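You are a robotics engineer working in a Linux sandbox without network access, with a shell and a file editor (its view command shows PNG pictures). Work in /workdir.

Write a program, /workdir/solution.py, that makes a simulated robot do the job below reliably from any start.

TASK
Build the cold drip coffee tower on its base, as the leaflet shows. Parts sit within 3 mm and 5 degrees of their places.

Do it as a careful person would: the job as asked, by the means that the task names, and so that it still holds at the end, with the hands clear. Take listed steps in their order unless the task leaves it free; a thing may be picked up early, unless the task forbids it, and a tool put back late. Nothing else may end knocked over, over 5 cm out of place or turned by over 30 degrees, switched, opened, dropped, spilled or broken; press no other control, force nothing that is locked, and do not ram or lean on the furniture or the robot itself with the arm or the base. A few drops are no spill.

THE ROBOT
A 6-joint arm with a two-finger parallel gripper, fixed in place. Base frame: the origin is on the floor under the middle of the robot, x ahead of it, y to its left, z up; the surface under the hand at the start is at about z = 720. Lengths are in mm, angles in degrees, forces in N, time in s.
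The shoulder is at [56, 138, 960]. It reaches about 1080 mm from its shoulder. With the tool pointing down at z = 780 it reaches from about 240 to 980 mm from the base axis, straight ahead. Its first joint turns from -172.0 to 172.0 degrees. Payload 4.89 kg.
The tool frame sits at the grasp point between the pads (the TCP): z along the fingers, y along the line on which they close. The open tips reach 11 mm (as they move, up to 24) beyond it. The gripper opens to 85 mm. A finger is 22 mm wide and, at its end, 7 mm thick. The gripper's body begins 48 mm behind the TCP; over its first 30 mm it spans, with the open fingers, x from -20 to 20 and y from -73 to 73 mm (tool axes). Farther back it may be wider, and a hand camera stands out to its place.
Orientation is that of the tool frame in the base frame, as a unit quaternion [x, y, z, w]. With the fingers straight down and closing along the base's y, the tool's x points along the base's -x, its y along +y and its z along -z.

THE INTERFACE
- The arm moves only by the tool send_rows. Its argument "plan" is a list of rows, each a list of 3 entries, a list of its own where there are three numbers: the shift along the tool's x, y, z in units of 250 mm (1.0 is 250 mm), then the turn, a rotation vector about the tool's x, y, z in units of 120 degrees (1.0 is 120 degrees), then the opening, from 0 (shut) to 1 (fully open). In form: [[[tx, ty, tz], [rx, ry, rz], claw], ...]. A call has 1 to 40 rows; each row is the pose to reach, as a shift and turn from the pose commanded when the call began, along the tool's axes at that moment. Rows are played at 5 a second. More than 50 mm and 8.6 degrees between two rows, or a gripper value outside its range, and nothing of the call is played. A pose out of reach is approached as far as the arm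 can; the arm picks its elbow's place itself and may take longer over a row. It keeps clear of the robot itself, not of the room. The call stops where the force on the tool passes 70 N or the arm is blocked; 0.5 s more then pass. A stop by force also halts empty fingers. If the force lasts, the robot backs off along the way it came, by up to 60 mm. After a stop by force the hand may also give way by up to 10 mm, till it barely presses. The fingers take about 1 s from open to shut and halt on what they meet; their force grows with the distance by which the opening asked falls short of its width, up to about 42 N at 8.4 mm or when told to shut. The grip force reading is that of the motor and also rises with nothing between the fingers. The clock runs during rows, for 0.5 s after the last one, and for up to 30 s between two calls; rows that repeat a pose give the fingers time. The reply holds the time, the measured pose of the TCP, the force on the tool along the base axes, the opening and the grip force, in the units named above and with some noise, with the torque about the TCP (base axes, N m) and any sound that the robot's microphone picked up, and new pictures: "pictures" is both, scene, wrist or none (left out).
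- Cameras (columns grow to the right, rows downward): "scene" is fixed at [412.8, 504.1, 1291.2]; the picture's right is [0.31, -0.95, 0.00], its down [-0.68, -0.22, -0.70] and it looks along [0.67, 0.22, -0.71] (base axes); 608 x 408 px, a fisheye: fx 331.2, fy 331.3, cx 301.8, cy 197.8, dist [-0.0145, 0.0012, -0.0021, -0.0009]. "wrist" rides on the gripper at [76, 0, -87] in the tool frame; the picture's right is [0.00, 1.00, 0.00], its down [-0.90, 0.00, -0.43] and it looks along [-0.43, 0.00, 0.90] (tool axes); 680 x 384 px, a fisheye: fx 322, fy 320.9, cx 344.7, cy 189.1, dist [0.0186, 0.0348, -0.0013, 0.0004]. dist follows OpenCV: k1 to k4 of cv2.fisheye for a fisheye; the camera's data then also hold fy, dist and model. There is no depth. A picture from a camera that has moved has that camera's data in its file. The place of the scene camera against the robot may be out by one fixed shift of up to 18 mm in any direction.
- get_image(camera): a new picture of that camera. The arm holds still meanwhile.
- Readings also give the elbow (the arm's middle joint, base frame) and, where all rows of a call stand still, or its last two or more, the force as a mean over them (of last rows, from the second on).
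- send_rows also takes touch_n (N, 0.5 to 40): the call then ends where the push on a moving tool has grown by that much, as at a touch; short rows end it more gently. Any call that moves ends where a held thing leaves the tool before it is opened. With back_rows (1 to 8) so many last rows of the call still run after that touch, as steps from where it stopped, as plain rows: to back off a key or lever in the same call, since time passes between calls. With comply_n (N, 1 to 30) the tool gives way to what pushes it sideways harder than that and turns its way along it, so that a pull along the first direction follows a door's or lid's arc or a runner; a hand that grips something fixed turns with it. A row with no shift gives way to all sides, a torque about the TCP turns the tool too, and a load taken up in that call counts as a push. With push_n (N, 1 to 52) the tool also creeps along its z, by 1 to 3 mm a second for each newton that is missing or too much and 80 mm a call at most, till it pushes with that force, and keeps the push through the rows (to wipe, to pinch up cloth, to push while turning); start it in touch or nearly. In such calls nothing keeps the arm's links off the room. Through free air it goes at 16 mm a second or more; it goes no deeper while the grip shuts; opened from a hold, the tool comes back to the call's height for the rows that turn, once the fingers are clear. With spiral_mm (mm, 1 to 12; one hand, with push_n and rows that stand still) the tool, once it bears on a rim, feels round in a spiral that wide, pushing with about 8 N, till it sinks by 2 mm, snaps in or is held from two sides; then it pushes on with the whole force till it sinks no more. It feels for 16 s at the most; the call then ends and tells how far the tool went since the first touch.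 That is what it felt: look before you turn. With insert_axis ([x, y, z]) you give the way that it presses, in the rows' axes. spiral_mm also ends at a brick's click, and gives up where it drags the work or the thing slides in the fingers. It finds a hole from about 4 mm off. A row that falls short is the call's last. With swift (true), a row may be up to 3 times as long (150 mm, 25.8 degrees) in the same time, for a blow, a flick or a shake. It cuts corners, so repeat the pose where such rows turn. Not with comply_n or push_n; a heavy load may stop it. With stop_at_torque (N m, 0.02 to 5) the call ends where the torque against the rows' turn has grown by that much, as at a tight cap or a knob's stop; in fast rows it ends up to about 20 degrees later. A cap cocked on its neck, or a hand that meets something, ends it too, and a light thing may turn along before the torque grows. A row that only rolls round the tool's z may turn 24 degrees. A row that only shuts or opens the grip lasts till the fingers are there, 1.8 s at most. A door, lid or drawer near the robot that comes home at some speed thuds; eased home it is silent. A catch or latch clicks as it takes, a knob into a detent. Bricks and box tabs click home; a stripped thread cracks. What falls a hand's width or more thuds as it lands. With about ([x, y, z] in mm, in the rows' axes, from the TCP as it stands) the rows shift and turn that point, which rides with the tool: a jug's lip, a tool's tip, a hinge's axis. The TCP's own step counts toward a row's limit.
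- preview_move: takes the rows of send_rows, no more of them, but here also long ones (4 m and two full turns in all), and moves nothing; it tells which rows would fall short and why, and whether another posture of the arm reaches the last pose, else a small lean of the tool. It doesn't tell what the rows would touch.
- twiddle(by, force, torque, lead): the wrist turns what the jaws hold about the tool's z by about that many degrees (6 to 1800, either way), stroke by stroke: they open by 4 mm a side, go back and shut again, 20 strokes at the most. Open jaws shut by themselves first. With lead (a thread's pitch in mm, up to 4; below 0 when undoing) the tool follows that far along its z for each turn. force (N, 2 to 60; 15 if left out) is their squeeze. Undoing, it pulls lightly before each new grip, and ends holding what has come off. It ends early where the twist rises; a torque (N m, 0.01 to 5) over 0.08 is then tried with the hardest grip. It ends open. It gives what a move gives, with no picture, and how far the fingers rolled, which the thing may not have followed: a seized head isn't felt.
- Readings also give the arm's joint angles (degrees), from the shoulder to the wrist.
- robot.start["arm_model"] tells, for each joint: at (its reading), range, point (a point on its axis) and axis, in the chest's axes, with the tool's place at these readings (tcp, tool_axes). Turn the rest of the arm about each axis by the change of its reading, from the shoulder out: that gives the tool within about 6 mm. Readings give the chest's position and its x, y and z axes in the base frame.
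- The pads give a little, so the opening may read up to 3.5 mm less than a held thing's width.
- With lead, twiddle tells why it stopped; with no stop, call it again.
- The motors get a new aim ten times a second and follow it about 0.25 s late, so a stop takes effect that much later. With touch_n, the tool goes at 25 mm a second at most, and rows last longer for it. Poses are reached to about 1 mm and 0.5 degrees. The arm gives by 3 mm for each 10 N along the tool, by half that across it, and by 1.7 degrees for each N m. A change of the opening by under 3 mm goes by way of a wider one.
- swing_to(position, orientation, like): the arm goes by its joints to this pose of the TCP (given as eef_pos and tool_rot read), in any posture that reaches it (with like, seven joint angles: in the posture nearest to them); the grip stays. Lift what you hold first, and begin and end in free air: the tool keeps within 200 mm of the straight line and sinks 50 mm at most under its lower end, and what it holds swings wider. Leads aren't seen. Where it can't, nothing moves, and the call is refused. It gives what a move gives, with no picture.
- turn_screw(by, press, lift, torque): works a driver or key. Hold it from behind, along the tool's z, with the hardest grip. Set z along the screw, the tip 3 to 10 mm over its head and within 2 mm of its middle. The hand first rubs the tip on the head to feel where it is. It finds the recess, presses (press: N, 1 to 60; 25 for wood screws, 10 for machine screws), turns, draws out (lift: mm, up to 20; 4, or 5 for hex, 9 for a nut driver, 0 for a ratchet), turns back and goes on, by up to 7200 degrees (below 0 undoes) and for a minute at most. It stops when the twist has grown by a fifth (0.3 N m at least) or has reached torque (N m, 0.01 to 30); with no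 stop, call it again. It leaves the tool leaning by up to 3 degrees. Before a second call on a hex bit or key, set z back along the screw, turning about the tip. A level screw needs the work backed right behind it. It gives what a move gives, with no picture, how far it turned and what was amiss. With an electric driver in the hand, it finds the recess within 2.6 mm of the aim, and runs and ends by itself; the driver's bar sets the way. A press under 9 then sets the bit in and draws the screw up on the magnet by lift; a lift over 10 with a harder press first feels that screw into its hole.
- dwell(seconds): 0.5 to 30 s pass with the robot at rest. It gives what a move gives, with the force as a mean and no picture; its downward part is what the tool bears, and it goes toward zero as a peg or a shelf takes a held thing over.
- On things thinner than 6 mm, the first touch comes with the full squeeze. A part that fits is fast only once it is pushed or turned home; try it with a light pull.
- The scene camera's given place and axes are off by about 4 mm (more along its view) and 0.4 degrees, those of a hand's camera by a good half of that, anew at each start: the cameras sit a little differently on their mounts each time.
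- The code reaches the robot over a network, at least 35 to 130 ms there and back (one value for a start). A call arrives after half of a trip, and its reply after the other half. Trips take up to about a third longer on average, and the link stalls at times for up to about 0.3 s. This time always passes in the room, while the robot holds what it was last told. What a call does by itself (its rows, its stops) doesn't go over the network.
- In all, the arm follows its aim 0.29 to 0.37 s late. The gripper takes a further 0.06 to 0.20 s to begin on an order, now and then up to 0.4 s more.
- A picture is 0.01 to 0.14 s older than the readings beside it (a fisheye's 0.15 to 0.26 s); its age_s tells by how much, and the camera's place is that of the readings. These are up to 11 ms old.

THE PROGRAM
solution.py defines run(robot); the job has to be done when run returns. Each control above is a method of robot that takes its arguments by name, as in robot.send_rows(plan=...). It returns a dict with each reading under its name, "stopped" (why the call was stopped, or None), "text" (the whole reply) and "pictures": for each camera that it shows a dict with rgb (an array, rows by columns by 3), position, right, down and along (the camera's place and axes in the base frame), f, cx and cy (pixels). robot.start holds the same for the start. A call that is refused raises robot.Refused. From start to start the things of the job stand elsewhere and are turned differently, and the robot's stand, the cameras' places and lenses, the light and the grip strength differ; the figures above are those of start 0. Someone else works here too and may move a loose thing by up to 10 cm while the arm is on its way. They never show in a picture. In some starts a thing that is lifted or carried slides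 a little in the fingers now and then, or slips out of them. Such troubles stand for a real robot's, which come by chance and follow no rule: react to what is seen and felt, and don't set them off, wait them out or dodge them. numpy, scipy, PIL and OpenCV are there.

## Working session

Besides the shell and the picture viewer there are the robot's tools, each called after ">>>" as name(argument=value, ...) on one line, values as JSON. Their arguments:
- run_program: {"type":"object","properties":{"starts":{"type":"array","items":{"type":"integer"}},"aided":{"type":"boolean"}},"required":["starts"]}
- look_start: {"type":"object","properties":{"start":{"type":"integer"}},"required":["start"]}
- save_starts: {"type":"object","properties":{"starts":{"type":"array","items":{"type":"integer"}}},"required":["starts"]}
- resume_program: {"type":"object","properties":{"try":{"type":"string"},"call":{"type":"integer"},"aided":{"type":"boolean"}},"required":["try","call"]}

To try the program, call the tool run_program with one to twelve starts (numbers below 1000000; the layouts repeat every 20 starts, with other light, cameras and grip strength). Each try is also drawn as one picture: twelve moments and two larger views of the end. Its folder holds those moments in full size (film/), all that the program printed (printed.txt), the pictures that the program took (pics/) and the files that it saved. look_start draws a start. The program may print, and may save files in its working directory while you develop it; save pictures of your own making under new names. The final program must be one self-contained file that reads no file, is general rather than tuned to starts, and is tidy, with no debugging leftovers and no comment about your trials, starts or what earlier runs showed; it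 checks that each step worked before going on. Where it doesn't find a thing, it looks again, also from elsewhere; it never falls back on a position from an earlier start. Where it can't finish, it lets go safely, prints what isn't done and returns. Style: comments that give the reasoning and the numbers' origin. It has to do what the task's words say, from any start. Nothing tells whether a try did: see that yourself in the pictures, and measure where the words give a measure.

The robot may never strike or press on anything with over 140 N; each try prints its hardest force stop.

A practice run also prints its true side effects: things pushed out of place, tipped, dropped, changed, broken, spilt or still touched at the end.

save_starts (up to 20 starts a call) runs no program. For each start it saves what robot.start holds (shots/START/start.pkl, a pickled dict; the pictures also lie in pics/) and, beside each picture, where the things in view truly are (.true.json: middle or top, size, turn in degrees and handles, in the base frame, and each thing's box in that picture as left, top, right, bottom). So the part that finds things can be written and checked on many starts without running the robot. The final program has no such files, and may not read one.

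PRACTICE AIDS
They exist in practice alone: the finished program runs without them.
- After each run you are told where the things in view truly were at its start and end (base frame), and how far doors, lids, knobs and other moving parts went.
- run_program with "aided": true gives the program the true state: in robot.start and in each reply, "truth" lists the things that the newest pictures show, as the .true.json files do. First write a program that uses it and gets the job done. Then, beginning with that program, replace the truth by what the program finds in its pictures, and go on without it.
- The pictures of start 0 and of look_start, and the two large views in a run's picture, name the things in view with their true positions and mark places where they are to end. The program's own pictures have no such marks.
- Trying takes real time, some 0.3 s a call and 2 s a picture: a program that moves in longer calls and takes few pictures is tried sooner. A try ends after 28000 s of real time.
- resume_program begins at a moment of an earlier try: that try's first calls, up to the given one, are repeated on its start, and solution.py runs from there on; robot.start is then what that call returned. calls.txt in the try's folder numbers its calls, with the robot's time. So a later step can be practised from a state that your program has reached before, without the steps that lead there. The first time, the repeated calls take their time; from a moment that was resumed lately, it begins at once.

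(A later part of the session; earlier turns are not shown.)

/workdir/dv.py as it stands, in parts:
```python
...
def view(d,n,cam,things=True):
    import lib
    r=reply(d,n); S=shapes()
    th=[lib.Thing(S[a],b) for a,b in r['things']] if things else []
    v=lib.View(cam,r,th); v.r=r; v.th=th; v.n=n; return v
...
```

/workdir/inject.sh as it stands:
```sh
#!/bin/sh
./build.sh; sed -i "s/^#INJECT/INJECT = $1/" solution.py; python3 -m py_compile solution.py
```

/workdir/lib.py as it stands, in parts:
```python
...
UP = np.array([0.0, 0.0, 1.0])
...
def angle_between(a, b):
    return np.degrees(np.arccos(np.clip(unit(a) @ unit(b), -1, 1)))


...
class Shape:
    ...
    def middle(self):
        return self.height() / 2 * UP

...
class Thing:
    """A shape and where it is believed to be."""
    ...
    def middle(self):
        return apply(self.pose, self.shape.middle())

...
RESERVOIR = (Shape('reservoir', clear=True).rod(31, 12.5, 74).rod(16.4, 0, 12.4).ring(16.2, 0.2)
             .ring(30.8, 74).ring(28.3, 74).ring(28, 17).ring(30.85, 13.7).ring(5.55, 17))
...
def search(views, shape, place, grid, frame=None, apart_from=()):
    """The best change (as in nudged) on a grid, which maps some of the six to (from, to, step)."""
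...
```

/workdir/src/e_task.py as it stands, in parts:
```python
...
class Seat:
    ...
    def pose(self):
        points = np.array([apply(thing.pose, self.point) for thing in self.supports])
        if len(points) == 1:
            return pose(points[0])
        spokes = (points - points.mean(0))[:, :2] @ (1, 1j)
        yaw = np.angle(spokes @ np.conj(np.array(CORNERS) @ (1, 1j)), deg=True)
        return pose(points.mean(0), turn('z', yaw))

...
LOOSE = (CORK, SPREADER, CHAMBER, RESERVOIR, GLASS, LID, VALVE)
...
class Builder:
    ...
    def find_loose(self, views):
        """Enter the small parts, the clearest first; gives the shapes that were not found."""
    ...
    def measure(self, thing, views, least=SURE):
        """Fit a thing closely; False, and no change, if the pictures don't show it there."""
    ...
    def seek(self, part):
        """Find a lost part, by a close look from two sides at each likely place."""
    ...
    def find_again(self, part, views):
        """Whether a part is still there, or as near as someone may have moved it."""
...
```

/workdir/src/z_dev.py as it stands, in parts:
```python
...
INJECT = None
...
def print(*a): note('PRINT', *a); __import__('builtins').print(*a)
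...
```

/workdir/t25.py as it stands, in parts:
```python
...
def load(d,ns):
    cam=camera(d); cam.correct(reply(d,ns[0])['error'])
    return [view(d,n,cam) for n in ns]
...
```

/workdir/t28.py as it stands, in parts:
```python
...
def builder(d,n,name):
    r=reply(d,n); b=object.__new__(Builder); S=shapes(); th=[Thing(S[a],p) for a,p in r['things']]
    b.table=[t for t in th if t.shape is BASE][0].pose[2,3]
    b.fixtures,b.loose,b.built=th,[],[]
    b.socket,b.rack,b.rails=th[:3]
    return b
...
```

>>> run_program(starts=[76,77,78,79,80,81], aided=true)

```text
start 76: the program ran to its end; ended at 138 s after 54 calls; force stops 0; side effects: none; picture: runs/015_start76/film.png
truly, at the start (base frame, mm): tower base middle [720.0, 321.0, 737.0], turned -48.0 degrees; pale post middle [452.0, 342.0, 786.0], turned -41.0 degrees; pale post middle [526.0, 348.0, 786.0], turned -41.0 degrees; pale post middle [520.0, 421.0, 786.0], turned -41.0 degrees; pale post middle [593.0, 427.0, 786.0], turned -41.0 degrees; holed deck middle [779.0, 458.0, 737.0], turned -45.0 degrees; dark post middle [492.0, 308.0, 786.0], turned -41.0 degrees; dark post middle [486.0, 381.0, 786.0], turned -41.0 degrees; dark post middle [559.0, 387.0, 786.0], turned -41.0 degrees; dark post middle [554.0, 461.0, 786.0], turned -41.0 degrees; holed deck middle [890.0, 348.0, 737.0], turned -45.0 degrees; catch glass middle [712.0, 83.0, 753.0], turned -37.0 degrees; cork ring middle [824.0, 12.0, 727.0], turned 115.0 degrees; coffee chamber middle [667.0, 165.0, 758.0], turned -137.0 degrees; drip spreader middle [604.0, 268.0, 740.0], turned -25.0 degrees; water reservoir middle [982.0, 206.0, 757.0], turned 9.0 degrees
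truly, at the end (base frame, mm): tower base middle [720.0, 321.0, 737.0], turned -48.0 degrees; pale post middle [452.0, 342.0, 786.0], turned -41.0 degrees; pale post middle [526.0, 348.0, 786.0], turned -41.0 degrees; pale post middle [520.0, 421.0, 786.0], turned -41.0 degrees; pale post middle [593.0, 427.0, 786.0], turned -41.0 degrees; holed deck middle [779.0, 458.0, 737.0], turned -45.0 degrees; dark post middle [492.0, 308.0, 786.0], turned -41.0 degrees; dark post middle [486.0, 381.0, 786.0], turned -41.0 degrees; dark post middle [559.0, 387.0, 786.0], turned -41.0 degrees; dark post middle [554.0, 461.0, 786.0], turned -41.0 degrees; holed deck middle [890.0, 348.0, 737.0], turned -45.0 degrees; cork ring middle [824.0, 12.0, 727.0], turned 115.0 degrees; coffee chamber middle [667.0, 165.0, 758.0], turned -137.0 degrees; drip spreader middle [604.0, 268.0, 740.0], turned -25.0 degrees; drip valve middle [562.0, 546.0, 729.0], turned 160.0 degrees; walnut lid middle [829.0, 183.0, 734.0], turned -160.0 degrees
 {VALVE}:
       ~~~~~~~~~~~~~~~^^^^^^^
  File "solution.py", line 1173, in find_loose
    found = [(score, shape, place) for shape in LOOSE for score, place in self.candidates(chart, shape)]
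                                                                          ~~~~~~~~~~~~~~~^^^^^^^^^^^^^^
  File "solution.py", line 1100, in candidates
    for sector in np.split(yaws, 6 if plain else 1):
                  ~~~~~~~~^^^^^^^^^^^^^^^^^^^^^^^^^
    N = ary.shape[axis]
        ^^^^^^^^^
AttributeError: 'tuple' object has no attribute 'shape'

start 77: the program ran to its end; ended at 138 s after 55 calls; force stops 0; side effects: none; picture: runs/015_start77/film.png
truly, at the start (base frame, mm): tower base middle [735.0, 283.0, 737.0], turned -45.0 degrees; pale post middle [489.0, 401.0, 786.0], turned -47.0 degrees; pale post middle [563.0, 399.0, 786.0], turned -47.0 degrees; pale post middle [565.0, 472.0, 786.0], turned -47.0 degrees; pale post middle [639.0, 470.0, 786.0], turned -47.0 degrees; holed deck middle [796.0, 432.0, 737.0], turned -46.0 degrees; dark post middle [525.0, 363.0, 786.0], turned -47.0 degrees; dark post middle [527.0, 437.0, 786.0], turned -47.0 degrees; dark post middle [601.0, 434.0, 786.0], turned -47.0 degrees; dark post middle [603.0, 508.0, 786.0], turned -47.0 degrees; holed deck middle [905.0, 320.0, 737.0], turned -46.0 degrees; catch glass middle [719.0, 28.0, 753.0], turned 67.0 degrees; cork ring middle [849.0, 17.0, 727.0], turned 69.0 degrees; coffee chamber middle [668.0, 401.0, 758.0], turned 35.0 degrees; drip spreader middle [575.0, 277.0, 740.0], turned -78.0 degrees; water reservoir middle [555.0, 141.0, 757.0], turned -84.0 degrees
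truly, at the end (base frame, mm): tower base middle [735.0, 283.0, 737.0], turned -45.0 degrees; pale post middle [489.0, 401.0, 786.0], turned -47.0 degrees; pale post middle [563.0, 399.0, 786.0], turned -47.0 degrees; pale post middle [565.0, 472.0, 786.0], turned -47.0 degrees; pale post middle [639.0, 470.0, 786.0], turned -47.0 degrees; holed deck middle [796.0, 431.0, 737.0], turned -46.0 degrees; dark post middle [525.0, 363.0, 786.0], turned -47.0 degrees; dark post middle [527.0, 437.0, 786.0], turned -47.0 degrees; dark post middle [601.0, 434.0, 786.0], turned -47.0 degrees; dark post middle [603.0, 508.0, 786.0], turned -47.0 degrees; holed deck middle [905.0, 320.0, 737.0], turned -46.0 degrees; cork ring middle [849.0, 17.0, 727.0], turned 69.0 degrees; coffee chamber middle [668.0, 401.0, 758.0], turned 35.0 degrees; drip spreader middle [575.0, 277.0, 740.0], turned -78.0 degrees; water reservoir middle [555.0, 141.0, 757.0], turned -84.0 degrees; drip valve middle [542.0, 510.0, 729.0], turned 106.0 degrees
 {VALVE}:
       ~~~~~~~~~~~~~~~^^^^^^^
  File "solution.py", line 1173, in find_loose
    found = [(score, shape, place) for shape in LOOSE for score, place in self.candidates(chart, shape)]
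                                                                          ~~~~~~~~~~~~~~~^^^^^^^^^^^^^^
  File "solution.py", line 1100, in candidates
    for sector in np.split(yaws, 6 if plain else 1):
                  ~~~~~~~~^^^^^^^^^^^^^^^^^^^^^^^^^
    N = ary.shape[axis]
        ^^^^^^^^^
AttributeError: 'tuple' object has no attribute 'shape'

start 78: the program ran to its end; ended at 143 s after 52 calls; force stops 0; side effects: none; picture: runs/015_start78/film.png
truly, at the start (base frame, mm): tower base middle [629.0, 247.0, 737.0], turned -45.0 degrees; pale post middle [410.0, 369.0, 786.0], turned -41.0 degrees; pale post middle [483.0, 374.0, 786.0], turned -41.0 degrees; pale post middle [479.0, 447.0, 786.0], turned -41.0 degrees; pale post middle [552.0, 452.0, 786.0], turned -41.0 degrees; holed deck middle [687.0, 384.0, 737.0], turned -42.0 degrees; dark post middle [449.0, 335.0, 786.0], turned -41.0 degrees; dark post middle [444.0, 408.0, 786.0], turned -41.0 degrees; dark post middle [518.0, 413.0, 786.0], turned -41.0 degrees; dark post middle [513.0, 486.0, 786.0], turned -41.0 degrees; holed deck middle [803.0, 280.0, 737.0], turned -42.0 degrees; catch glass middle [911.0, 172.0, 753.0], turned -62.0 degrees; cork ring middle [596.0, 35.0, 727.0], turned -159.0 degrees; coffee chamber middle [422.0, 125.0, 758.0], turned -83.0 degrees; drip spreader middle [555.0, 336.0, 740.0], turned -50.0 degrees; water reservoir middle [690.0, 89.0, 757.0], turned -113.0 degrees
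truly, at the end (base frame, mm): tower base middle [629.0, 247.0, 737.0], turned -45.0 degrees; pale post middle [410.0, 369.0, 786.0], turned -41.0 degrees; pale post middle [483.0, 374.0, 786.0], turned -41.0 degrees; pale post middle [479.0, 447.0, 786.0], turned -41.0 degrees; pale post middle [552.0, 452.0, 786.0], turned -41.0 degrees; holed deck middle [687.0, 384.0, 737.0], turned -42.0 degrees; dark post middle [449.0, 335.0, 786.0], turned -41.0 degrees; dark post middle [444.0, 408.0, 786.0], turned -41.0 degrees; dark post middle [518.0, 413.0, 786.0], turned -41.0 degrees; dark post middle [513.0, 486.0, 786.0], turned -41.0 degrees; holed deck middle [803.0, 280.0, 737.0], turned -42.0 degrees; catch glass middle [911.0, 172.0, 753.0], turned -62.0 degrees; coffee chamber middle [422.0, 125.0, 758.0], turned -83.0 degrees; drip spreader middle [555.0, 336.0, 740.0], turned -50.0 degrees; drip valve middle [397.0, 470.0, 729.0], turned 156.0 degrees; walnut lid middle [505.0, 185.0, 734.0], turned 59.0 degrees
 {VALVE}:
       ~~~~~~~~~~~~~~~^^^^^^^
  File "solution.py", line 1173, in find_loose
    found = [(score, shape, place) for shape in LOOSE for score, place in self.candidates(chart, shape)]
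                                                                          ~~~~~~~~~~~~~~~^^^^^^^^^^^^^^
  File "solution.py", line 1100, in candidates
    for sector in np.split(yaws, 6 if plain else 1):
                  ~~~~~~~~^^^^^^^^^^^^^^^^^^^^^^^^^
    N = ary.shape[axis]
        ^^^^^^^^^
AttributeError: 'tuple' object has no attribute 'shape'

start 79: the program ran to its end; ended at 141 s after 53 calls; force stops 0; side effects: none; picture: runs/015_start79/film.png
truly, at the start (base frame, mm): tower base middle [636.0, 227.0, 737.0], turned 20.0 degrees; pale post middle [417.0, 406.0, 786.0], turned -37.0 degrees; pale post middle [490.0, 417.0, 786.0], turned -37.0 degrees; pale post middle [479.0, 490.0, 786.0], turned -37.0 degrees; pale post middle [552.0, 501.0, 786.0], turned -37.0 degrees; holed deck middle [687.0, 416.0, 737.0], turned -45.0 degrees; dark post middle [459.0, 376.0, 786.0], turned -37.0 degrees; dark post middle [448.0, 448.0, 786.0], turned -37.0 degrees; dark post middle [521.0, 459.0, 786.0], turned -37.0 degrees; dark post middle [510.0, 532.0, 786.0], turned -37.0 degrees; holed deck middle [798.0, 305.0, 737.0], turned -45.0 degrees; catch glass middle [714.0, 39.0, 753.0], turned -23.0 degrees; cork ring middle [555.0, 10.0, 727.0], turned 37.0 degrees; coffee chamber middle [486.0, 126.0, 758.0], turned -48.0 degrees; drip spreader middle [433.0, 279.0, 740.0], turned -56.0 degrees; water reservoir middle [898.0, 176.0, 757.0], turned 124.0 degrees
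truly, at the end (base frame, mm): tower base middle [636.0, 227.0, 737.0], turned 20.0 degrees; pale post middle [417.0, 406.0, 786.0], turned -37.0 degrees; pale post middle [490.0, 417.0, 786.0], turned -37.0 degrees; pale post middle [479.0, 490.0, 786.0], turned -37.0 degrees; pale post middle [552.0, 501.0, 786.0], turned -37.0 degrees; holed deck middle [687.0, 416.0, 737.0], turned -45.0 degrees; dark post middle [459.0, 376.0, 786.0], turned -37.0 degrees; dark post middle [448.0, 448.0, 786.0], turned -37.0 degrees; dark post middle [521.0, 459.0, 786.0], turned -37.0 degrees; dark post middle [510.0, 532.0, 786.0], turned -37.0 degrees; holed deck middle [798.0, 305.0, 737.0], turned -45.0 degrees; catch glass middle [714.0, 39.0, 753.0], turned -23.0 degrees; cork ring middle [555.0, 10.0, 727.0], turned 37.0 degrees; coffee chamber middle [486.0, 126.0, 758.0], turned -48.0 degrees; drip spreader middle [433.0, 279.0, 740.0], turned -56.0 degrees; drip valve middle [376.0, 415.0, 729.0], turned 174.0 degrees
 {VALVE}:
       ~~~~~~~~~~~~~~~^^^^^^^
  File "solution.py", line 1173, in find_loose
    found = [(score, shape, place) for shape in LOOSE for score, place in self.candidates(chart, shape)]
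                                                                          ~~~~~~~~~~~~~~~^^^^^^^^^^^^^^
  File "solution.py", line 1100, in candidates
    for sector in np.split(yaws, 6 if plain else 1):
                  ~~~~~~~~^^^^^^^^^^^^^^^^^^^^^^^^^
    N = ary.shape[axis]
        ^^^^^^^^^
AttributeError: 'tuple' object has no attribute 'shape'

start 80: the program ran to its end; ended at 143 s after 55 calls; force stops 0; side effects: none; picture: runs/015_start80/film.png
truly, at the start (base frame, mm): tower base middle [628.0, 375.0, 737.0], turned -37.0 degrees; pale post middle [415.0, 553.0, 786.0], turned -53.0 degrees; pale post middle [488.0, 544.0, 786.0], turned -53.0 degrees; pale post middle [498.0, 617.0, 786.0], turned -53.0 degrees; pale post middle [571.0, 607.0, 786.0], turned -53.0 degrees; holed deck middle [678.0, 532.0, 737.0], turned -44.0 degrees; dark post middle [447.0, 512.0, 786.0], turned -53.0 degrees; dark post middle [457.0, 585.0, 786.0], turned -53.0 degrees; dark post middle [529.0, 575.0, 786.0], turned -53.0 degrees; dark post middle [539.0, 648.0, 786.0], turned -53.0 degrees; holed deck middle [790.0, 423.0, 737.0], turned -44.0 degrees; catch glass middle [859.0, 235.0, 753.0], turned -143.0 degrees; cork ring middle [732.0, 255.0, 727.0], turned -16.0 degrees; coffee chamber middle [423.0, 340.0, 758.0], turned 53.0 degrees; drip spreader middle [562.0, 492.0, 740.0], turned 39.0 degrees; water reservoir middle [652.0, 153.0, 757.0], turned 75.0 degrees
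truly, at the end (base frame, mm): tower base middle [628.0, 375.0, 737.0], turned -37.0 degrees; pale post middle [415.0, 553.0, 786.0], turned -53.0 degrees; pale post middle [488.0, 544.0, 786.0], turned -53.0 degrees; pale post middle [498.0, 617.0, 786.0], turned -53.0 degrees; pale post middle [571.0, 607.0, 786.0], turned -53.0 degrees; holed deck middle [678.0, 532.0, 737.0], turned -44.0 degrees; dark post middle [447.0, 512.0, 786.0], turned -53.0 degrees; dark post middle [457.0, 585.0, 786.0], turned -53.0 degrees; dark post middle [529.0, 575.0, 786.0], turned -53.0 degrees; dark post middle [539.0, 648.0, 786.0], turned -53.0 degrees; holed deck middle [790.0, 423.0, 737.0], turned -44.0 degrees; cork ring middle [732.0, 255.0, 727.0], turned -16.0 degrees; coffee chamber middle [423.0, 340.0, 758.0], turned 53.0 degrees; drip spreader middle [562.0, 492.0, 740.0], turned 39.0 degrees; water reservoir middle [652.0, 153.0, 757.0], turned 75.0 degrees; drip valve middle [359.0, 469.0, 729.0], turned -120.0 degrees
 {VALVE}:
       ~~~~~~~~~~~~~~~^^^^^^^
  File "solution.py", line 1173, in find_loose
    found = [(score, shape, place) for shape in LOOSE for score, place in self.candidates(chart, shape)]
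                                                                          ~~~~~~~~~~~~~~~^^^^^^^^^^^^^^
  File "solution.py", line 1100, in candidates
    for sector in np.split(yaws, 6 if plain else 1):
                  ~~~~~~~~^^^^^^^^^^^^^^^^^^^^^^^^^
    N = ary.shape[axis]
        ^^^^^^^^^
AttributeError: 'tuple' object has no attribute 'shape'

start 81: the program ran to its end; ended at 141 s after 54 calls; force stops 0; side effects: none; picture: runs/015_start81/film.png
truly, at the start (base frame, mm): tower base middle [541.0, 278.0, 737.0], turned -42.0 degrees; pale post middle [275.0, 303.0, 786.0], turned -50.0 degrees; pale post middle [348.0, 296.0, 786.0], turned -50.0 degrees; pale post middle [355.0, 369.0, 786.0], turned -50.0 degrees; pale post middle [429.0, 362.0, 786.0], turned -50.0 degrees; holed deck middle [617.0, 416.0, 737.0], turned -45.0 degrees; dark post middle [308.0, 263.0, 786.0], turned -50.0 degrees; dark post middle [315.0, 336.0, 786.0], turned -50.0 degrees; dark post middle [388.0, 329.0, 786.0], turned -50.0 degrees; dark post middle [395.0, 402.0, 786.0], turned -50.0 degrees; holed deck middle [727.0, 305.0, 737.0], turned -45.0 degrees; catch glass middle [552.0, 91.0, 753.0], turned 47.0 degrees; cork ring middle [658.0, 45.0, 727.0], turned 125.0 degrees; coffee chamber middle [489.0, 141.0, 758.0], turned 24.0 degrees; drip spreader middle [294.0, 412.0, 740.0], turned 144.0 degrees; water reservoir middle [623.0, 178.0, 757.0], turned 128.0 degrees
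truly, at the end (base frame, mm): tower base middle [541.0, 278.0, 737.0], turned -42.0 degrees; pale post middle [275.0, 303.0, 786.0], turned -50.0 degrees; pale post middle [348.0, 296.0, 786.0], turned -50.0 degrees; pale post middle [355.0, 369.0, 786.0], turned -50.0 degrees; pale post middle [429.0, 362.0, 786.0], turned -50.0 degrees; holed deck middle [617.0, 416.0, 737.0], turned -45.0 degrees; dark post middle [308.0, 263.0, 786.0], turned -50.0 degrees; dark post middle [315.0, 336.0, 786.0], turned -50.0 degrees; dark post middle [388.0, 329.0, 786.0], turned -50.0 degrees; dark post middle [395.0, 402.0, 786.0], turned -50.0 degrees; holed deck middle [727.0, 305.0, 737.0], turned -45.0 degrees; catch glass middle [552.0, 91.0, 753.0], turned 47.0 degrees; cork ring middle [658.0, 45.0, 727.0], turned 125.0 degrees; coffee chamber middle [489.0, 141.0, 758.0], turned 24.0 degrees; drip spreader middle [294.0, 412.0, 740.0], turned 144.0 degrees; water reservoir middle [623.0, 178.0, 757.0], turned 128.0 degrees
 {VALVE}:
       ~~~~~~~~~~~~~~~^^^^^^^
  File "solution.py", line 1173, in find_loose
    found = [(score, shape, place) for shape in LOOSE for score, place in self.candidates(chart, shape)]
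                                                                          ~~~~~~~~~~~~~~~^^^^^^^^^^^^^^
  File "solution.py", line 1100, in candidates
    for sector in np.split(yaws, 6 if plain else 1):
                  ~~~~~~~~^^^^^^^^^^^^^^^^^^^^^^^^^
    N = ary.shape[axis]
        ^^^^^^^^^
AttributeError: 'tuple' object has no attribute 'shape'
```

```bash
cd /workdir && sed -i 's/np.split(yaws, 6 if plain else 1)/np.array_split(yaws, 6 if plain else 1)/' src/e_task.py && ./build.sh && cat > t31.py <<'E'
from t28 import *
d='runs/014_start71'; b=builder(d,105,''); th=b.fixtures
V=load(d,range(113,120)); b.first_views=[view(d,n,V[0].camera) for n in range(1,8)]
calls=iter([[107,108],[105,106]])
b.survey=lambda t:V; b.look_down=lambda *a:load(d,next(calls))
part=Thing(RESERVOIR,pose((766,-57,720))); b.loose=[part]
b.seek(part); print(part.middle(),angle_between(part.pose[:3,2],UP), b.find_again(part,load(d,[106])), b.measure(part,load(d,[105,106])),part.middle())
b.fixtures=[t for t in th if t.shape not in LOOSE]; b.loose=[]
print([s.name for s in b.find_loose(b.first_views)],[(t.shape.name,t.middle().round()) for t in b.loose])
p=[t for t in b.loose if t.shape is RESERVOIR][0]; print(b.find_again(p,load(d,[103])))
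E
python3 t31.py && ./inject.sh "{'pale post':.4,'dark post':.5,'catch glass':.7,'cork ring':.5,'deck':.5,'coffee chamber':.8,'drip spreader':.7,'reservoir':.8,'valve':.6,'lid':.7}"
```

```text
[545.49 105.63 758.83] 41.00217273287771 True True [545.5  105.67 758.79]
['valve'] [('drip spreader', array([490., 411., 740.])), ('cork ring', array([477., 279., 727.])), ('lid', array([840., 314., 733.])), ('catch glass', array([694., 118., 753.])), ('reservoir', array([540., 137., 757.])), ('coffee chamber', array([376., 387., 758.]))]
True
```

>>> run_program(starts=[76,77,78,79,80,81], aided=true)

```text
start 76: the program ran to its end; ended at 2033 s after 840 calls; force stops 0; side effects: none; picture: runs/016_start76/film.png
truly, at the start (base frame, mm): tower base middle [720.0, 321.0, 737.0], turned -48.0 degrees; pale post middle [452.0, 342.0, 786.0], turned -41.0 degrees; pale post middle [526.0, 348.0, 786.0], turned -41.0 degrees; pale post middle [520.0, 421.0, 786.0], turned -41.0 degrees; pale post middle [593.0, 427.0, 786.0], turned -41.0 degrees; holed deck middle [779.0, 458.0, 737.0], turned -45.0 degrees; dark post middle [492.0, 308.0, 786.0], turned -41.0 degrees; dark post middle [486.0, 381.0, 786.0], turned -41.0 degrees; dark post middle [559.0, 387.0, 786.0], turned -41.0 degrees; dark post middle [554.0, 461.0, 786.0], turned -41.0 degrees; holed deck middle [890.0, 348.0, 737.0], turned -45.0 degrees; catch glass middle [712.0, 83.0, 753.0], turned -37.0 degrees; cork ring middle [824.0, 12.0, 727.0], turned 115.0 degrees; coffee chamber middle [667.0, 165.0, 758.0], turned -137.0 degrees; drip spreader middle [604.0, 268.0, 740.0], turned -25.0 degrees; water reservoir middle [982.0, 206.0, 757.0], turned 9.0 degrees
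truly, at the end (base frame, mm): tower base middle [720.0, 321.0, 737.0], turned -48.0 degrees; pale post middle [724.0, 257.0, 797.0], turned -30.0 degrees; pale post middle [716.0, 385.0, 797.0], turned -30.0 degrees; pale post middle [657.0, 332.0, 797.0], turned -30.0 degrees; pale post middle [784.0, 311.0, 797.0], turned -30.0 degrees; holed deck middle [720.0, 321.0, 834.0], turned -48.0 degrees; dark post middle [716.0, 386.0, 896.0], turned -45.0 degrees; dark post middle [487.0, 381.0, 786.0], turned -57.0 degrees; dark post middle [784.0, 311.0, 896.0], turned -45.0 degrees; dark post middle [541.0, 475.0, 786.0], turned -55.0 degrees; holed deck middle [891.0, 349.0, 737.0], turned -44.0 degrees; catch glass middle [721.0, 320.0, 767.0], turned 8.0 degrees; coffee chamber middle [721.0, 320.0, 863.0], turned -122.0 degrees; drip spreader middle [722.0, 320.0, 894.0], turned -19.0 degrees; water reservoir middle [981.0, 207.0, 757.0], turned 12.0 degrees; drip valve middle [562.0, 546.0, 729.0], turned 160.0 degrees
catch glass: it slipped out of the fingers; trying again
cork ring: it slipped out of the fingers; trying again
deck: it slipped out of the fingers; trying again
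drip spreader: it slipped out of the fingers; trying again
dark post: it slipped out of the fingers; trying again
dark post: it is not where it was; trying again
dark post: the fingers met something; trying again
dark post: the fingers met something; trying again
dark post: the fingers met something; trying again
dark post: the fingers met something; trying again
dark post: the fingers met something; trying again
dark post: the fingers met something; trying again
dark post: the fingers met something; trying again
dark post: the fingers met something; trying again
dark post: the fingers met something; trying again
dark post: the fingers met something; trying again
dark post: the fingers met something; trying again
dark post: the fingers met something; trying again
dark post: the fingers met something; trying again
dark post: the fingers met something; trying again
dark post: the fingers met something; trying again
dark post: the fingers met something; trying again
dark post: it slipped out of the fingers; trying again
reservoir: it slipped out of the fingers; trying again
lid: it slipped out of the fingers; trying again
The tower is built.

start 77: the program ran to its end; ended at 3029 s after 1840 calls; force stops 0; side effects: none; picture: runs/016_start77/film.png
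truly, at the start (base frame, mm): tower base middle [735.0, 283.0, 737.0], turned -45.0 degrees; pale post middle [489.0, 401.0, 786.0], turned -47.0 degrees; pale post middle [563.0, 399.0, 786.0], turned -47.0 degrees; pale post middle [565.0, 472.0, 786.0], turned -47.0 degrees; pale post middle [639.0, 470.0, 786.0], turned -47.0 degrees; holed deck middle [796.0, 432.0, 737.0], turned -46.0 degrees; dark post middle [525.0, 363.0, 786.0], turned -47.0 degrees; dark post middle [527.0, 437.0, 786.0], turned -47.0 degrees; dark post middle [601.0, 434.0, 786.0], turned -47.0 degrees; dark post middle [603.0, 508.0, 786.0], turned -47.0 degrees; holed deck middle [905.0, 320.0, 737.0], turned -46.0 degrees; catch glass middle [719.0, 28.0, 753.0], turned 67.0 degrees; cork ring middle [849.0, 17.0, 727.0], turned 69.0 degrees; coffee chamber middle [668.0, 401.0, 758.0], turned 35.0 degrees; drip spreader middle [575.0, 277.0, 740.0], turned -78.0 degrees; water reservoir middle [555.0, 141.0, 757.0], turned -84.0 degrees
truly, at the end (base frame, mm): tower base middle [736.0, 283.0, 737.0], turned -45.0 degrees; pale post middle [489.0, 401.0, 786.0], turned -47.0 degrees; pale post middle [563.0, 399.0, 786.0], turned -47.0 degrees; pale post middle [565.0, 472.0, 786.0], turned -47.0 degrees; pale post middle [638.0, 470.0, 786.0], turned -47.0 degrees; holed deck middle [802.0, 438.0, 737.0], turned -41.0 degrees; dark post middle [524.0, 363.0, 786.0], turned -62.0 degrees; dark post middle [527.0, 436.0, 786.0], turned -48.0 degrees; dark post middle [602.0, 434.0, 786.0], turned -39.0 degrees; dark post middle [603.0, 507.0, 786.0], turned -45.0 degrees; holed deck middle [904.0, 319.0, 737.0], turned -46.0 degrees; catch glass middle [736.0, 284.0, 767.0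], turned 172.0 degrees; cork ring middle [848.0, 13.0, 727.0], turned 63.0 degrees; coffee chamber middle [668.0, 400.0, 758.0], turned 40.0 degrees; drip spreader middle [575.0, 278.0, 740.0], turned -43.0 degrees; water reservoir middle [554.0, 139.0, 757.0], turned -84.0 degrees
catch glass: it slipped out of the fingers; trying again
catch glass: it is not seen clearly; trying again
catch glass: it is not seen clearly; trying again
catch glass: it is not seen clearly; trying again
catch glass: it does not sit right; trying again
cork ring: it does not go in; trying again
cork ring: it does not go in; trying again
cork ring: it does not go in; trying again
cork ring: it does not go in; trying again
cork ring: it does not go in; trying again
cork ring: it does not go in; trying again
cork ring: it does not go in; trying again
cork ring: it does not go in; trying again
cork ring: it does not go in; trying again
cork ring: it does not go in; trying again
pale post: it slipped out of the fingers; trying again
pale post: it slipped out of the fingers; trying again
pale post: it slipped out of the fingers; trying again
pale post: it slipped out of the fingers; trying again
deck: it slipped out of the fingers; trying again
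deck: it is not seen on its seat; trying again
deck: it does not sit right; trying again
deck: it is not where it was; trying again
deck: it does not sit right; trying again
deck: it does not sit right; trying again
deck: it is not where it was; trying again
deck: it does not sit right; trying again
deck: it does not sit right; trying again
deck: it is not where it was; trying again
deck: it does not sit right; trying again
deck: it does not sit right; trying again
deck: it is not where it was; trying again
deck: it does not sit right; trying again
deck: it does not sit right; trying again
coffee chamber: it slipped out of the fingers; trying again
drip spreader: it slipped out of the fingers; trying again
drip spreader: it is not seen on its seat; trying again
dark post: it slipped out of the fingers; trying again
dark post: it slipped out of the fingers; trying again
dark post: it slipped out of the fingers; trying again
deck: it slipped out of the fingers; trying again
deck: it does not sit right; trying again
deck: it does not sit right; trying again
reservoir: it slipped out of the fingers; trying again
lid: it slipped out of the fingers; trying again
lid: it does not sit right; trying again
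The tower is built.

start 78: the program ran to its end; ended at 2100 s after 818 calls; force stops 0; side effects: none; picture: runs/016_start78/film.png
truly, at the start (base frame, mm): tower base middle [629.0, 247.0, 737.0], turned -45.0 degrees; pale post middle [410.0, 369.0, 786.0], turned -41.0 degrees; pale post middle [483.0, 374.0, 786.0], turned -41.0 degrees; pale post middle [479.0, 447.0, 786.0], turned -41.0 degrees; pale post middle [552.0, 452.0, 786.0], turned -41.0 degrees; holed deck middle [687.0, 384.0, 737.0], turned -42.0 degrees; dark post middle [449.0, 335.0, 786.0], turned -41.0 degrees; dark post middle [444.0, 408.0, 786.0], turned -41.0 degrees; dark post middle [518.0, 413.0, 786.0], turned -41.0 degrees; dark post middle [513.0, 486.0, 786.0], turned -41.0 degrees; holed deck middle [803.0, 280.0, 737.0], turned -42.0 degrees; catch glass middle [911.0, 172.0, 753.0], turned -62.0 degrees; cork ring middle [596.0, 35.0, 727.0], turned -159.0 degrees; coffee chamber middle [422.0, 125.0, 758.0], turned -83.0 degrees; drip spreader middle [555.0, 336.0, 740.0], turned -50.0 degrees; water reservoir middle [690.0, 89.0, 757.0], turned -113.0 degrees
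truly, at the end (base frame, mm): tower base middle [629.0, 247.0, 737.0], turned -45.0 degrees; pale post middle [637.0, 184.0, 797.0], turned -45.0 degrees; pale post middle [622.0, 311.0, 797.0], turned -30.0 degrees; pale post middle [565.0, 255.0, 797.0], turned -30.0 degrees; pale post middle [693.0, 241.0, 797.0], turned -26.0 degrees; holed deck middle [629.0, 247.0, 834.0], turned 135.0 degrees; dark post middle [565.0, 255.0, 895.0], turned -45.0 degrees; dark post middle [740.0, 254.0, 729.0], turned 46.0 degrees; dark post middle [693.0, 240.0, 895.0], turned -60.0 degrees; dark post middle [622.0, 312.0, 895.0], turned -59.0 degrees; holed deck middle [819.0, 301.0, 737.0], turned -41.0 degrees; catch glass middle [629.0, 248.0, 767.0], turned -45.0 degrees; cork ring middle [629.0, 249.0, 801.0], turned -130.0 degrees; coffee chamber middle [628.0, 246.0, 863.0], turned 127.0 degrees; drip spreader middle [628.0, 246.0, 894.0], turned -1.0 degrees; water reservoir middle [690.0, 88.0, 757.0], turned -113.0 degrees
catch glass: it slipped out of the fingers; trying again
pale post: it slipped out of the fingers; trying again
deck: it slipped out of the fingers; trying again
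coffee chamber: it slipped out of the fingers; trying again
drip spreader: it slipped out of the fingers; trying again
dark post: it slipped out of the fingers; trying again
deck: it slipped out of the fingers; trying again
deck: it is not seen on its seat; trying again
deck: the hand has no room to take it there; trying again
deck: the hand has no room to take it there; trying again
deck: the hand has no room to take it there; trying again
deck: the hand has no room to take it there; trying again
deck: the hand has no room to take it there; trying again
deck: the hand has no room to take it there; trying again
deck: the hand has no room to take it there; trying again
deck: the hand has no room to take it there; trying again
deck: the hand has no room to take it there; trying again
reservoir: it slipped out of the fingers; trying again
The tower is built.

start 79: the program ran to its end; ended at 1793 s after 745 calls; force stops 0; side effects: none; picture: runs/016_start79/film.png
truly, at the start (base frame, mm): tower base middle [636.0, 227.0, 737.0], turned 20.0 degrees; pale post middle [417.0, 406.0, 786.0], turned -37.0 degrees; pale post middle [490.0, 417.0, 786.0], turned -37.0 degrees; pale post middle [479.0, 490.0, 786.0], turned -37.0 degrees; pale post middle [552.0, 501.0, 786.0], turned -37.0 degrees; holed deck middle [687.0, 416.0, 737.0], turned -45.0 degrees; dark post middle [459.0, 376.0, 786.0], turned -37.0 degrees; dark post middle [448.0, 448.0, 786.0], turned -37.0 degrees; dark post middle [521.0, 459.0, 786.0], turned -37.0 degrees; dark post middle [510.0, 532.0, 786.0], turned -37.0 degrees; holed deck middle [798.0, 305.0, 737.0], turned -45.0 degrees; catch glass middle [714.0, 39.0, 753.0], turned -23.0 degrees; cork ring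 middle [555.0, 10.0, 727.0], turned 37.0 degrees; coffee chamber middle [486.0, 126.0, 758.0], turned -48.0 degrees; drip spreader middle [433.0, 279.0, 740.0], turned -56.0 degrees; water reservoir middle [898.0, 176.0, 757.0], turned 124.0 degrees
truly, at the end (base frame, mm): tower base middle [636.0, 227.0, 737.0], turned 20.0 degrees; pale post middle [575.0, 247.0, 797.0], turned -12.0 degrees; pale post middle [603.0, 172.0, 797.0], turned -30.0 degrees; pale post middle [669.0, 282.0, 797.0], turned -30.0 degrees; holed deck middle [636.0, 227.0, 834.0], turned 21.0 degrees; dark post middle [575.0, 247.0, 895.0], turned -45.0 degrees; dark post middle [696.0, 206.0, 895.0], turned -82.0 degrees; dark post middle [669.0, 282.0, 895.0], turned -52.0 degrees; dark post middle [602.0, 172.0, 895.0], turned -75.0 degrees; holed deck middle [636.0, 227.0, 944.0], turned 20.0 degrees; catch glass middle [637.0, 226.0, 767.0], turned 7.0 degrees; coffee chamber middle [636.0, 227.0, 863.0], turned -33.0 degrees; drip spreader middle [635.0, 226.0, 894.0], turned -56.0 degrees; water reservoir middle [635.0, 227.0, 974.0], turned 139.0 degrees; drip valve middle [635.0, 226.0, 966.0], turned 117.0 degrees; walnut lid middle [635.0, 227.0, 1019.0], turned 28.0 degrees
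pale post: it slipped out of the fingers; trying again
pale post: it slipped out of the fingers; trying again
deck: it slipped out of the fingers; trying again
coffee chamber: it slipped out of the fingers; trying again
dark post: it slipped out of the fingers; trying again
dark post: it slipped out of the fingers; trying again
deck: it slipped out of the fingers; trying again
reservoir: it slipped out of the fingers; trying again
lid: it slipped out of the fingers; trying again
The tower is built.

start 80: the program ran to its end; ended at 2170 s after 874 calls; force stops 0; side effects: none; picture: runs/016_start80/film.png
truly, at the start (base frame, mm): tower base middle [628.0, 375.0, 737.0], turned -37.0 degrees; pale post middle [415.0, 553.0, 786.0], turned -53.0 degrees; pale post middle [488.0, 544.0, 786.0], turned -53.0 degrees; pale post middle [498.0, 617.0, 786.0], turned -53.0 degrees; pale post middle [571.0, 607.0, 786.0], turned -53.0 degrees; holed deck middle [678.0, 532.0, 737.0], turned -44.0 degrees; dark post middle [447.0, 512.0, 786.0], turned -53.0 degrees; dark post middle [457.0, 585.0, 786.0], turned -53.0 degrees; dark post middle [529.0, 575.0, 786.0], turned -53.0 degrees; dark post middle [539.0, 648.0, 786.0], turned -53.0 degrees; holed deck middle [790.0, 423.0, 737.0], turned -44.0 degrees; catch glass middle [859.0, 235.0, 753.0], turned -143.0 degrees; cork ring middle [732.0, 255.0, 727.0], turned -16.0 degrees; coffee chamber middle [423.0, 340.0, 758.0], turned 53.0 degrees; drip spreader middle [562.0, 492.0, 740.0], turned 39.0 degrees; water reservoir middle [652.0, 153.0, 757.0], turned 75.0 degrees
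truly, at the end (base frame, mm): tower base middle [628.0, 375.0, 737.0], turned -37.0 degrees; pale post middle [416.0, 554.0, 786.0], turned -53.0 degrees; pale post middle [488.0, 543.0, 786.0], turned -53.0 degrees; pale post middle [497.0, 616.0, 786.0], turned -53.0 degrees; pale post middle [571.0, 607.0, 786.0], turned -53.0 degrees; holed deck middle [679.0, 532.0, 737.0], turned -44.0 degrees; dark post middle [447.0, 512.0, 786.0], turned -53.0 degrees; dark post middle [457.0, 585.0, 786.0], turned -53.0 degrees; dark post middle [530.0, 575.0, 786.0], turned -60.0 degrees; dark post middle [539.0, 648.0, 786.0], turned -53.0 degrees; holed deck middle [792.0, 424.0, 737.0], turned -44.0 degrees; catch glass middle [581.0, 481.0, 748.0], turned -40.0 degrees; cork ring middle [732.0, 255.0, 727.0], turned -21.0 degrees; coffee chamber middle [423.0, 340.0, 758.0], turned 52.0 degrees; drip spreader middle [547.0, 496.0, 740.0], turned 42.0 degrees; water reservoir middle [652.0, 153.0, 757.0], turned 80.0 degrees
rs; trying again
catch glass: the hand has no room to take it there; trying again
catch glass: the hand has no room to take it there; trying again
catch glass: the hand has no room to take it there; trying again
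catch glass: the hand has no room to take it there; trying again
catch glass: the hand has no room to take it there; trying again
catch glass: the hand has no room to take it there; trying again
catch glass: the hand has no room to take it there; trying again
catch glass: the hand has no room to take it there; trying again
catch glass: the hand has no room to take it there; trying again
cork ring: it slipped out of the fingers; trying again
pale post: it slipped out of the fingers; trying again
pale post: it slipped out of the fingers; trying again
pale post: it slipped out of the fingers; trying again
pale post: it slipped out of the fingers; trying again
deck: it slipped out of the fingers; trying again
deck: it does not sit right; trying again
deck: it does not sit right; trying again
coffee chamber: it slipped out of the fingers; trying again
coffee chamber: it does not sit right; trying again
coffee chamber: it does not sit right; trying again
coffee chamber: it slipped out of the fingers; trying again
coffee chamber: it does not sit right; trying again
coffee chamber: it does not sit right; trying again
drip spreader: the hand has no room to take it there; trying again
drip spreader: it is not seen on its seat; trying again
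drip spreader: the hand has no room to take it there; trying again
drip spreader: the hand has no room to take it there; trying again
drip spreader: the hand has no room to take it there; trying again
drip spreader: the hand has no room to take it there; trying again
drip spreader: the hand has no room to take it there; trying again
drip spreader: the hand has no room to take it there; trying again
drip spreader: the hand has no room to take it there; trying again
drip spreader: the hand has no room to take it there; trying again
drip spreader: the hand has no room to take it there; trying again
dark post: it slipped out of the fingers; trying again
dark post: it slipped out of the fingers; trying again
dark post: it slipped out of the fingers; trying again
dark post: it slipped out of the fingers; trying again
deck: it slipped out of the fingers; trying again
reservoir: it slipped out of the fingers; trying again
lid: it slipped out of the fingers; trying again
lid: it does not sit right; trying again
The tower is built.

start 81: the program ran to its end; ended at 2253 s after 782 calls; force stops 0; side effects: none; picture: runs/016_start81/film.png
truly, at the start (base frame, mm): tower base middle [541.0, 278.0, 737.0], turned -42.0 degrees; pale post middle [275.0, 303.0, 786.0], turned -50.0 degrees; pale post middle [348.0, 296.0, 786.0], turned -50.0 degrees; pale post middle [355.0, 369.0, 786.0], turned -50.0 degrees; pale post middle [429.0, 362.0, 786.0], turned -50.0 degrees; holed deck middle [617.0, 416.0, 737.0], turned -45.0 degrees; dark post middle [308.0, 263.0, 786.0], turned -50.0 degrees; dark post middle [315.0, 336.0, 786.0], turned -50.0 degrees; dark post middle [388.0, 329.0, 786.0], turned -50.0 degrees; dark post middle [395.0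, 402.0, 786.0], turned -50.0 degrees; holed deck middle [727.0, 305.0, 737.0], turned -45.0 degrees; catch glass middle [552.0, 91.0, 753.0], turned 47.0 degrees; cork ring middle [658.0, 45.0, 727.0], turned 125.0 degrees; coffee chamber middle [489.0, 141.0, 758.0], turned 24.0 degrees; drip spreader middle [294.0, 412.0, 740.0], turned 144.0 degrees; water reservoir middle [623.0, 178.0, 757.0], turned 128.0 degrees
truly, at the end (base frame, mm): tower base middle [541.0, 278.0, 737.0], turned -42.0 degrees; pale post middle [551.0, 215.0, 797.0], turned -30.0 degrees; pale post middle [531.0, 341.0, 797.0], turned -30.0 degrees; pale post middle [477.0, 283.0, 797.0], turned -30.0 degrees; pale post middle [605.0, 274.0, 797.0], turned -35.0 degrees; holed deck middle [541.0, 278.0, 834.0], turned -43.0 degrees; dark post middle [309.0, 263.0, 786.0], turned -64.0 degrees; dark post middle [316.0, 335.0, 786.0], turned -50.0 degrees; dark post middle [605.0, 274.0, 895.0], turned -59.0 degrees; dark post middle [523.0, 482.0, 729.0], turned -51.0 degrees; holed deck middle [728.0, 307.0, 737.0], turned -45.0 degrees; catch glass middle [542.0, 279.0, 767.0], turned 66.0 degrees; cork ring middle [542.0, 279.0, 801.0], turned 159.0 degrees; coffee chamber middle [541.0, 278.0, 863.0], turned 39.0 degrees; drip spreader middle [542.0, 277.0, 894.0], turned 119.0 degrees; water reservoir middle [624.0, 177.0, 757.0], turned 128.0 degrees
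catch glass: it slipped out of the fingers; trying again
pale post: it slipped out of the fingers; trying again
deck: it slipped out of the fingers; trying again
coffee chamber: it slipped out of the fingers; trying again
drip spreader: it slipped out of the fingers; trying again
dark post: it slipped out of the fingers; trying again
dark post: it is not where it was; trying again
dark post: it is not where it was; trying again
dark post: it slipped out of the fingers; trying again
deck: it slipped out of the fingers; trying again
The tower is built.
```

```bash
cd /workdir && cat > inj.py <<'E'
import sys,glob,re
for d in sorted(glob.glob(f'runs/{sys.argv[1]}_*')):
    log=open(d+'/log.txt').read(); broken=False
    for step in re.split(r'(?=\[\d+ v\d+\] STEP)',log)[1:]:
        h=re.match(r'\[\d+ v(\d+)\] STEP (\d+) (.*) t',step)
        if 'SETBACK' in step or 'FAILED' in step:
            inj=re.search(r'v(\d+)\] INJECT .*?\[(.*?)\]',step); g=re.findall(r'guesses (\S+) \[(.*?)\] TRUE (.*)',step); sp=re.search(r'guesses.*\n(?:.*\n)*?.*spot \D+ (\S+) .*?tilt (\d+)\S* (ERR.*)?',step)
            first=re.match(r'\((\S+), (\[.*?\])',g[0][1]) if g else None
            print(d[-2:],'*' if broken else ' ',h[2],h[3],'v'+(inj[1] if inj else h[1]),'z',inj[2].split()[-1] if inj else '-','|',re.sub(r'[ ]+',' ',g[0][2])[:44] if g else '','| g',len(g),first[1] if first else '','| sp',(sp[1],sp[2],re.sub(' +',' ',sp[3] or '')[4:-7]) if sp else '','| sb',step.count('SETBACK'),'FAILED' if 'FAILED' in step else '')
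        broken|='FAILED' in step
E
python3 inj.py 016
```

```text
76   0 catch glass v20 z 811. | [712.0, 83.0, 753.0] tilt 0 yaw -36.0 | g 1 0.68 | sp ('0.71', '0', '[0.1 0.3 0. ]') | sb 1 
76   1 cork ring v35 z 821.6 | [825.0, 10.0, 727.0] tilt 0 yaw 113.0 | g 1 0.85 | sp ('0.82', '0', '[-0.4 0.5 0.4]') | sb 1 
76   6 deck v69 z - | [776.0, 460.0, 737.0] tilt 0 yaw -50.0 [779. | g 1 0.86 | sp ('0.87', '0', '[0.5 0.5 0. ]') | sb 1 
76   8 drip spreader v89 z 791.4 | [603.0, 269.0, 740.0] tilt 0 yaw -22.0 | g 1 0.7 | sp ('0.78', '0', '[ 0.4 -0.1 -0.4]') | sb 1 
76   11 dark post v113 z 930.9 | [541.0, 474.0, 786.0] tilt 20 yaw -57.0 | g 7 0.28 | sp ('0.21', '80', '[ 20.4 45.7 -44.6]') | sb 18 FAILED
76 * 12 dark post v205 z 922.9 |  | g 0  | sp  | sb 1 
76 * 14 reservoir v214 z 882.6 |  | g 0  | sp  | sb 1 
76 * 16 lid v218 z 783.6 |  | g 0  | sp  | sb 1 
77   0 catch glass v20 z 877. | [685.0, -47.0, 749.0] tilt 90 yaw 153.0 | g 4 0.61 | sp ('0.53', '89', '[ 0.2 0.1 -0.4] ') | sb 5 
77   1 cork ring v71 z - |  | g 0  | sp  | sb 10 FAILED
77 * 2 pale post v163 z 868.9 |  | g 0  | sp  | sb 1 
77 * 3 pale post v167 z 842.4 |  | g 0  | sp  | sb 1 
77 * 4 pale post v171 z 913. |  | g 0  | sp  | sb 1 
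77 * 5 pale post v175 z 872.4 |  | g 0  | sp  | sb 1 
77 * 6 deck v179 z 803.5 | [802.0, 438.0, 737.0] tilt 0 yaw -41.0 | g 5 0.85 | sp ('0.85', '0', '[-0.3 -0.1 0. ]') | sb 15 FAILED
77 * 7 coffee chamber v228 z 814.1 | [630.0, 371.0, 758.0] tilt 0 yaw 40.0 | g 1 0.68 | sp ('0.65', '0', '[ 0.1 -0.2 0. ]') | sb 1 
77 * 8 drip spreader v239 z 799.7 | [578.0, 278.0, 733.0] tilt 115 yaw -66.0 | g 1 0.49 | sp ('0.59', '113', '[ 0.3 -0.2 -0.8] t') | sb 2 
77 * 9 dark post v255 z 880.2 |  | g 0  | sp  | sb 1 
77 * 10 dark post v259 z 857.9 |  | g 0  | sp  | sb 1 
77 * 12 dark post v268 z 881.3 |  | g 0  | sp  | sb 1 
77 * 13 deck v272 z 801.5 | [904.0, 313.0, 737.0] tilt 0 yaw -45.0 | g 1 0.88 | sp ('0.87', '0', '[-0.6 0.1 0. ]') | sb 3 
77 * 14 reservoir v287 z 859.6 |  | g 0  | sp  | sb 1 
77 * 16 lid v291 z 857.8 |  | g 1 0.68 | sp ('0.67', '0', '') | sb 2 
78   0 catch glass v20 z 810.9 | [911.0, 173.0, 753.0] tilt 0 yaw -61.0 | g 1 0.66 | sp ('0.70', '0', '[-0.4 0.5 0. ]') | sb 1 
78   2 pale post v38 z 851. | [552.0, 452.0, 786.0] tilt 0 yaw -41.0 | g 1 0.62 | sp ('0.70', '0', '[-0.3 0.2 0. ]') | sb 1 
78   6 deck v69 z 905. | [571.0, 143.0, 740.0] tilt 12 yaw -42.0 | g 1 0.52 | sp ('0.53', '0', '[-0. -1.3 -3. ] ') | sb 1 
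78   7 coffee chamber v81 z 884.7 | [437.0, 191.0, 746.0] tilt 90 yaw -13.0 | g 1 0.45 | sp ('0.51', '90', '[ 0.1 0. -0.3] ') | sb 1 
78   8 drip spreader v102 z 819.5 | [555.0, 337.0, 740.0] tilt 0 yaw -47.0 | g 1 0.7 | sp ('0.78', '0', '[ 0.3 -0.1 -0.4]') | sb 1 
78   12 dark post v132 z 1102.1 | [740.0, 254.0, 729.0] tilt 90 yaw 46.0 | g 4 0.29 | sp ('0.16', '92', '[ 91.3 314.2 17.3] ') | sb 1 FAILED
78 * 13 deck v167 z 786.3 | [819.0, 301.0, 737.0] tilt 0 yaw -41.0 | g 9 0.82 | sp ('0.83', '0', '[-0.3 -0.2 0. ]') | sb 11 FAILED
78 * 14 reservoir v207 z 817.8 |  | g 0  | sp  | sb 1 
79   3 pale post v38 z 922.6 | [488.0, 445.0, 739.0] tilt 90 yaw 33.0 | g 1 0.44 | sp ('0.54', '89', '[-0.4 0.3 -1.6] ') | sb 1 
79   5 pale post v63 z 849.2 | [417.0, 406.0, 786.0] tilt 0 yaw -37.0 | g 1 0.65 | sp ('0.68', '0', '[0.2 0.2 0. ]') | sb 1 
79   6 deck v75 z 826.8 | [681.0, 412.0, 737.0] tilt 0 yaw -46.0 | g 1 0.83 | sp ('0.84', '0', '[0. 0.6 0. ]') | sb 1 
79   7 coffee chamber v87 z 841.1 | [487.0, 126.0, 758.0] tilt 0 yaw -48.0 | g 1 0.71 | sp ('0.69', '0', '[-0.3 -0.4 0. ]') | sb 1 
79   9 dark post v105 z 851.4 | [520.0, 460.0, 786.0] tilt 0 yaw -37.0 | g 1 0.72 | sp ('0.74', '0', '[ 0.3 -0.5 0.5]') | sb 1 
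79   12 dark post v129 z 930.1 | [448.0, 449.0, 786.0] tilt 0 yaw -53.0 | g 1 0.69 | sp ('0.69', '0', '[ 0.6 -0.3 0.5]') | sb 1 
79   13 deck v141 z 775.3 | [797.0, 305.0, 737.0] tilt 0 yaw -45.0 | g 1 0.86 | sp ('0.88', '0', '[-0.4 -0.3 0. ]') | sb 1 
79   14 reservoir v153 z 860.3 | [897.0, 178.0, 757.0] tilt 0 yaw 124.0 | g 1 0.71 | sp ('0.74', '0', '[ 0.2 -0.2 0. ]') | sb 1 
79   16 lid v175 z 782.9 |  | g 1 0.7 | sp ('0.72', '0', '') | sb 1 
80   0 catch glass v20 z 856.6 | [581.0, 481.0, 748.0] tilt 90 yaw -40.0 | g 14 0.48 | sp ('0.36', '90', '[0.2 0.5 0.3] ') | sb 10 FAILED
80 * 1 cork ring v120 z 821.9 |  | g 0  | sp  | sb 1 
80 * 2 pale post v124 z 912.2 |  | g 0  | sp  | sb 1 
80 * 3 pale post v128 z 869.7 |  | g 0  | sp  | sb 1 
80 * 4 pale post v132 z 912.4 |  | g 0  | sp  | sb 1 
80 * 5 pale post v136 z 921.3 |  | g 0  | sp  | sb 1 
80 * 6 deck v140 z 803.9 | [676.0, 529.0, 737.0] tilt 0 yaw -48.0 | g 1 0.85 | sp ('0.83', '0', '[-0.1 -0.2 -0. ]') | sb 3 
80 * 7 coffee chamber v165 z 865. | [427.0, 335.0, 758.0] tilt 0 yaw 54.0 [423.0 | g 2 0.69 | sp ('0.65', '0', '[0.1 0.5 0. ]') | sb 6 
80 * 8 drip spreader v181 z - | [547.0, 496.0, 740.0] tilt 0 yaw 42.0 | g 9 0.68 | sp ('0.75', '0', '[ 0.4 0.3 -0.4]') | sb 11 FAILED
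80 * 9 dark post v221 z 859.4 |  | g 0  | sp  | sb 1 
80 * 10 dark post v225 z 851.3 |  | g 0  | sp  | sb 1 
80 * 11 dark post v229 z 850.5 |  | g 0  | sp  | sb 1 
80 * 12 dark post v233 z 851.4 |  | g 0  | sp  | sb 1 
80 * 13 deck v237 z 846.3 |  | g 0  | sp  | sb 1 
80 * 14 reservoir v241 z 820.9 |  | g 0  | sp  | sb 1 
80 * 16 lid v245 z 863.2 |  | g 1 0.66 | sp ('0.67', '0', '') | sb 2 
81   0 catch glass v20 z 802.1 | [552.0, 91.0, 753.0] tilt 0 yaw 47.0 | g 1 0.66 | sp ('0.68', '0', '[0.5 0. 0. ]') | sb 1 
81   2 pale post v38 z 869.5 | [429.0, 363.0, 786.0] tilt 0 yaw -51.0 | g 1 0.62 | sp ('0.70', '0', '[ 0.6 -0.7 0. ]') | sb 1 
81   6 deck v66 z - | [619.0, 416.0, 737.0] tilt 0 yaw -44.0 | g 1 0.87 | sp ('0.88', '0', '[ 0.8 -0.4 0. ]') | sb 1 
81   7 coffee chamber v80 z 813.4 | [489.0, 141.0, 758.0] tilt 0 yaw 24.0 | g 1 0.7 | sp ('0.67', '0', '[ 0.1 -0.2 0. ]') | sb 1 
81   8 drip spreader v92 z 871.9 | [301.0, 419.0, 740.0] tilt 0 yaw 149.0 | g 1 0.72 | sp ('0.71', '0', '[ 0.3 -0.2 -0.4]') | sb 1 
81   10 dark post v110 z 993.9 | [523.0, 482.0, 729.0] tilt 90 yaw -51.0 | g 10 0.34 | sp ('0.28', '82', '[-4.2 0.5 3.1] ') | sb 3 FAILED
81 * 11 dark post v193 z 904.6 |  | g 0  | sp  | sb 1 
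81 * 13 deck v202 z 784.2 |  | g 0  | sp  | sb 1 
```

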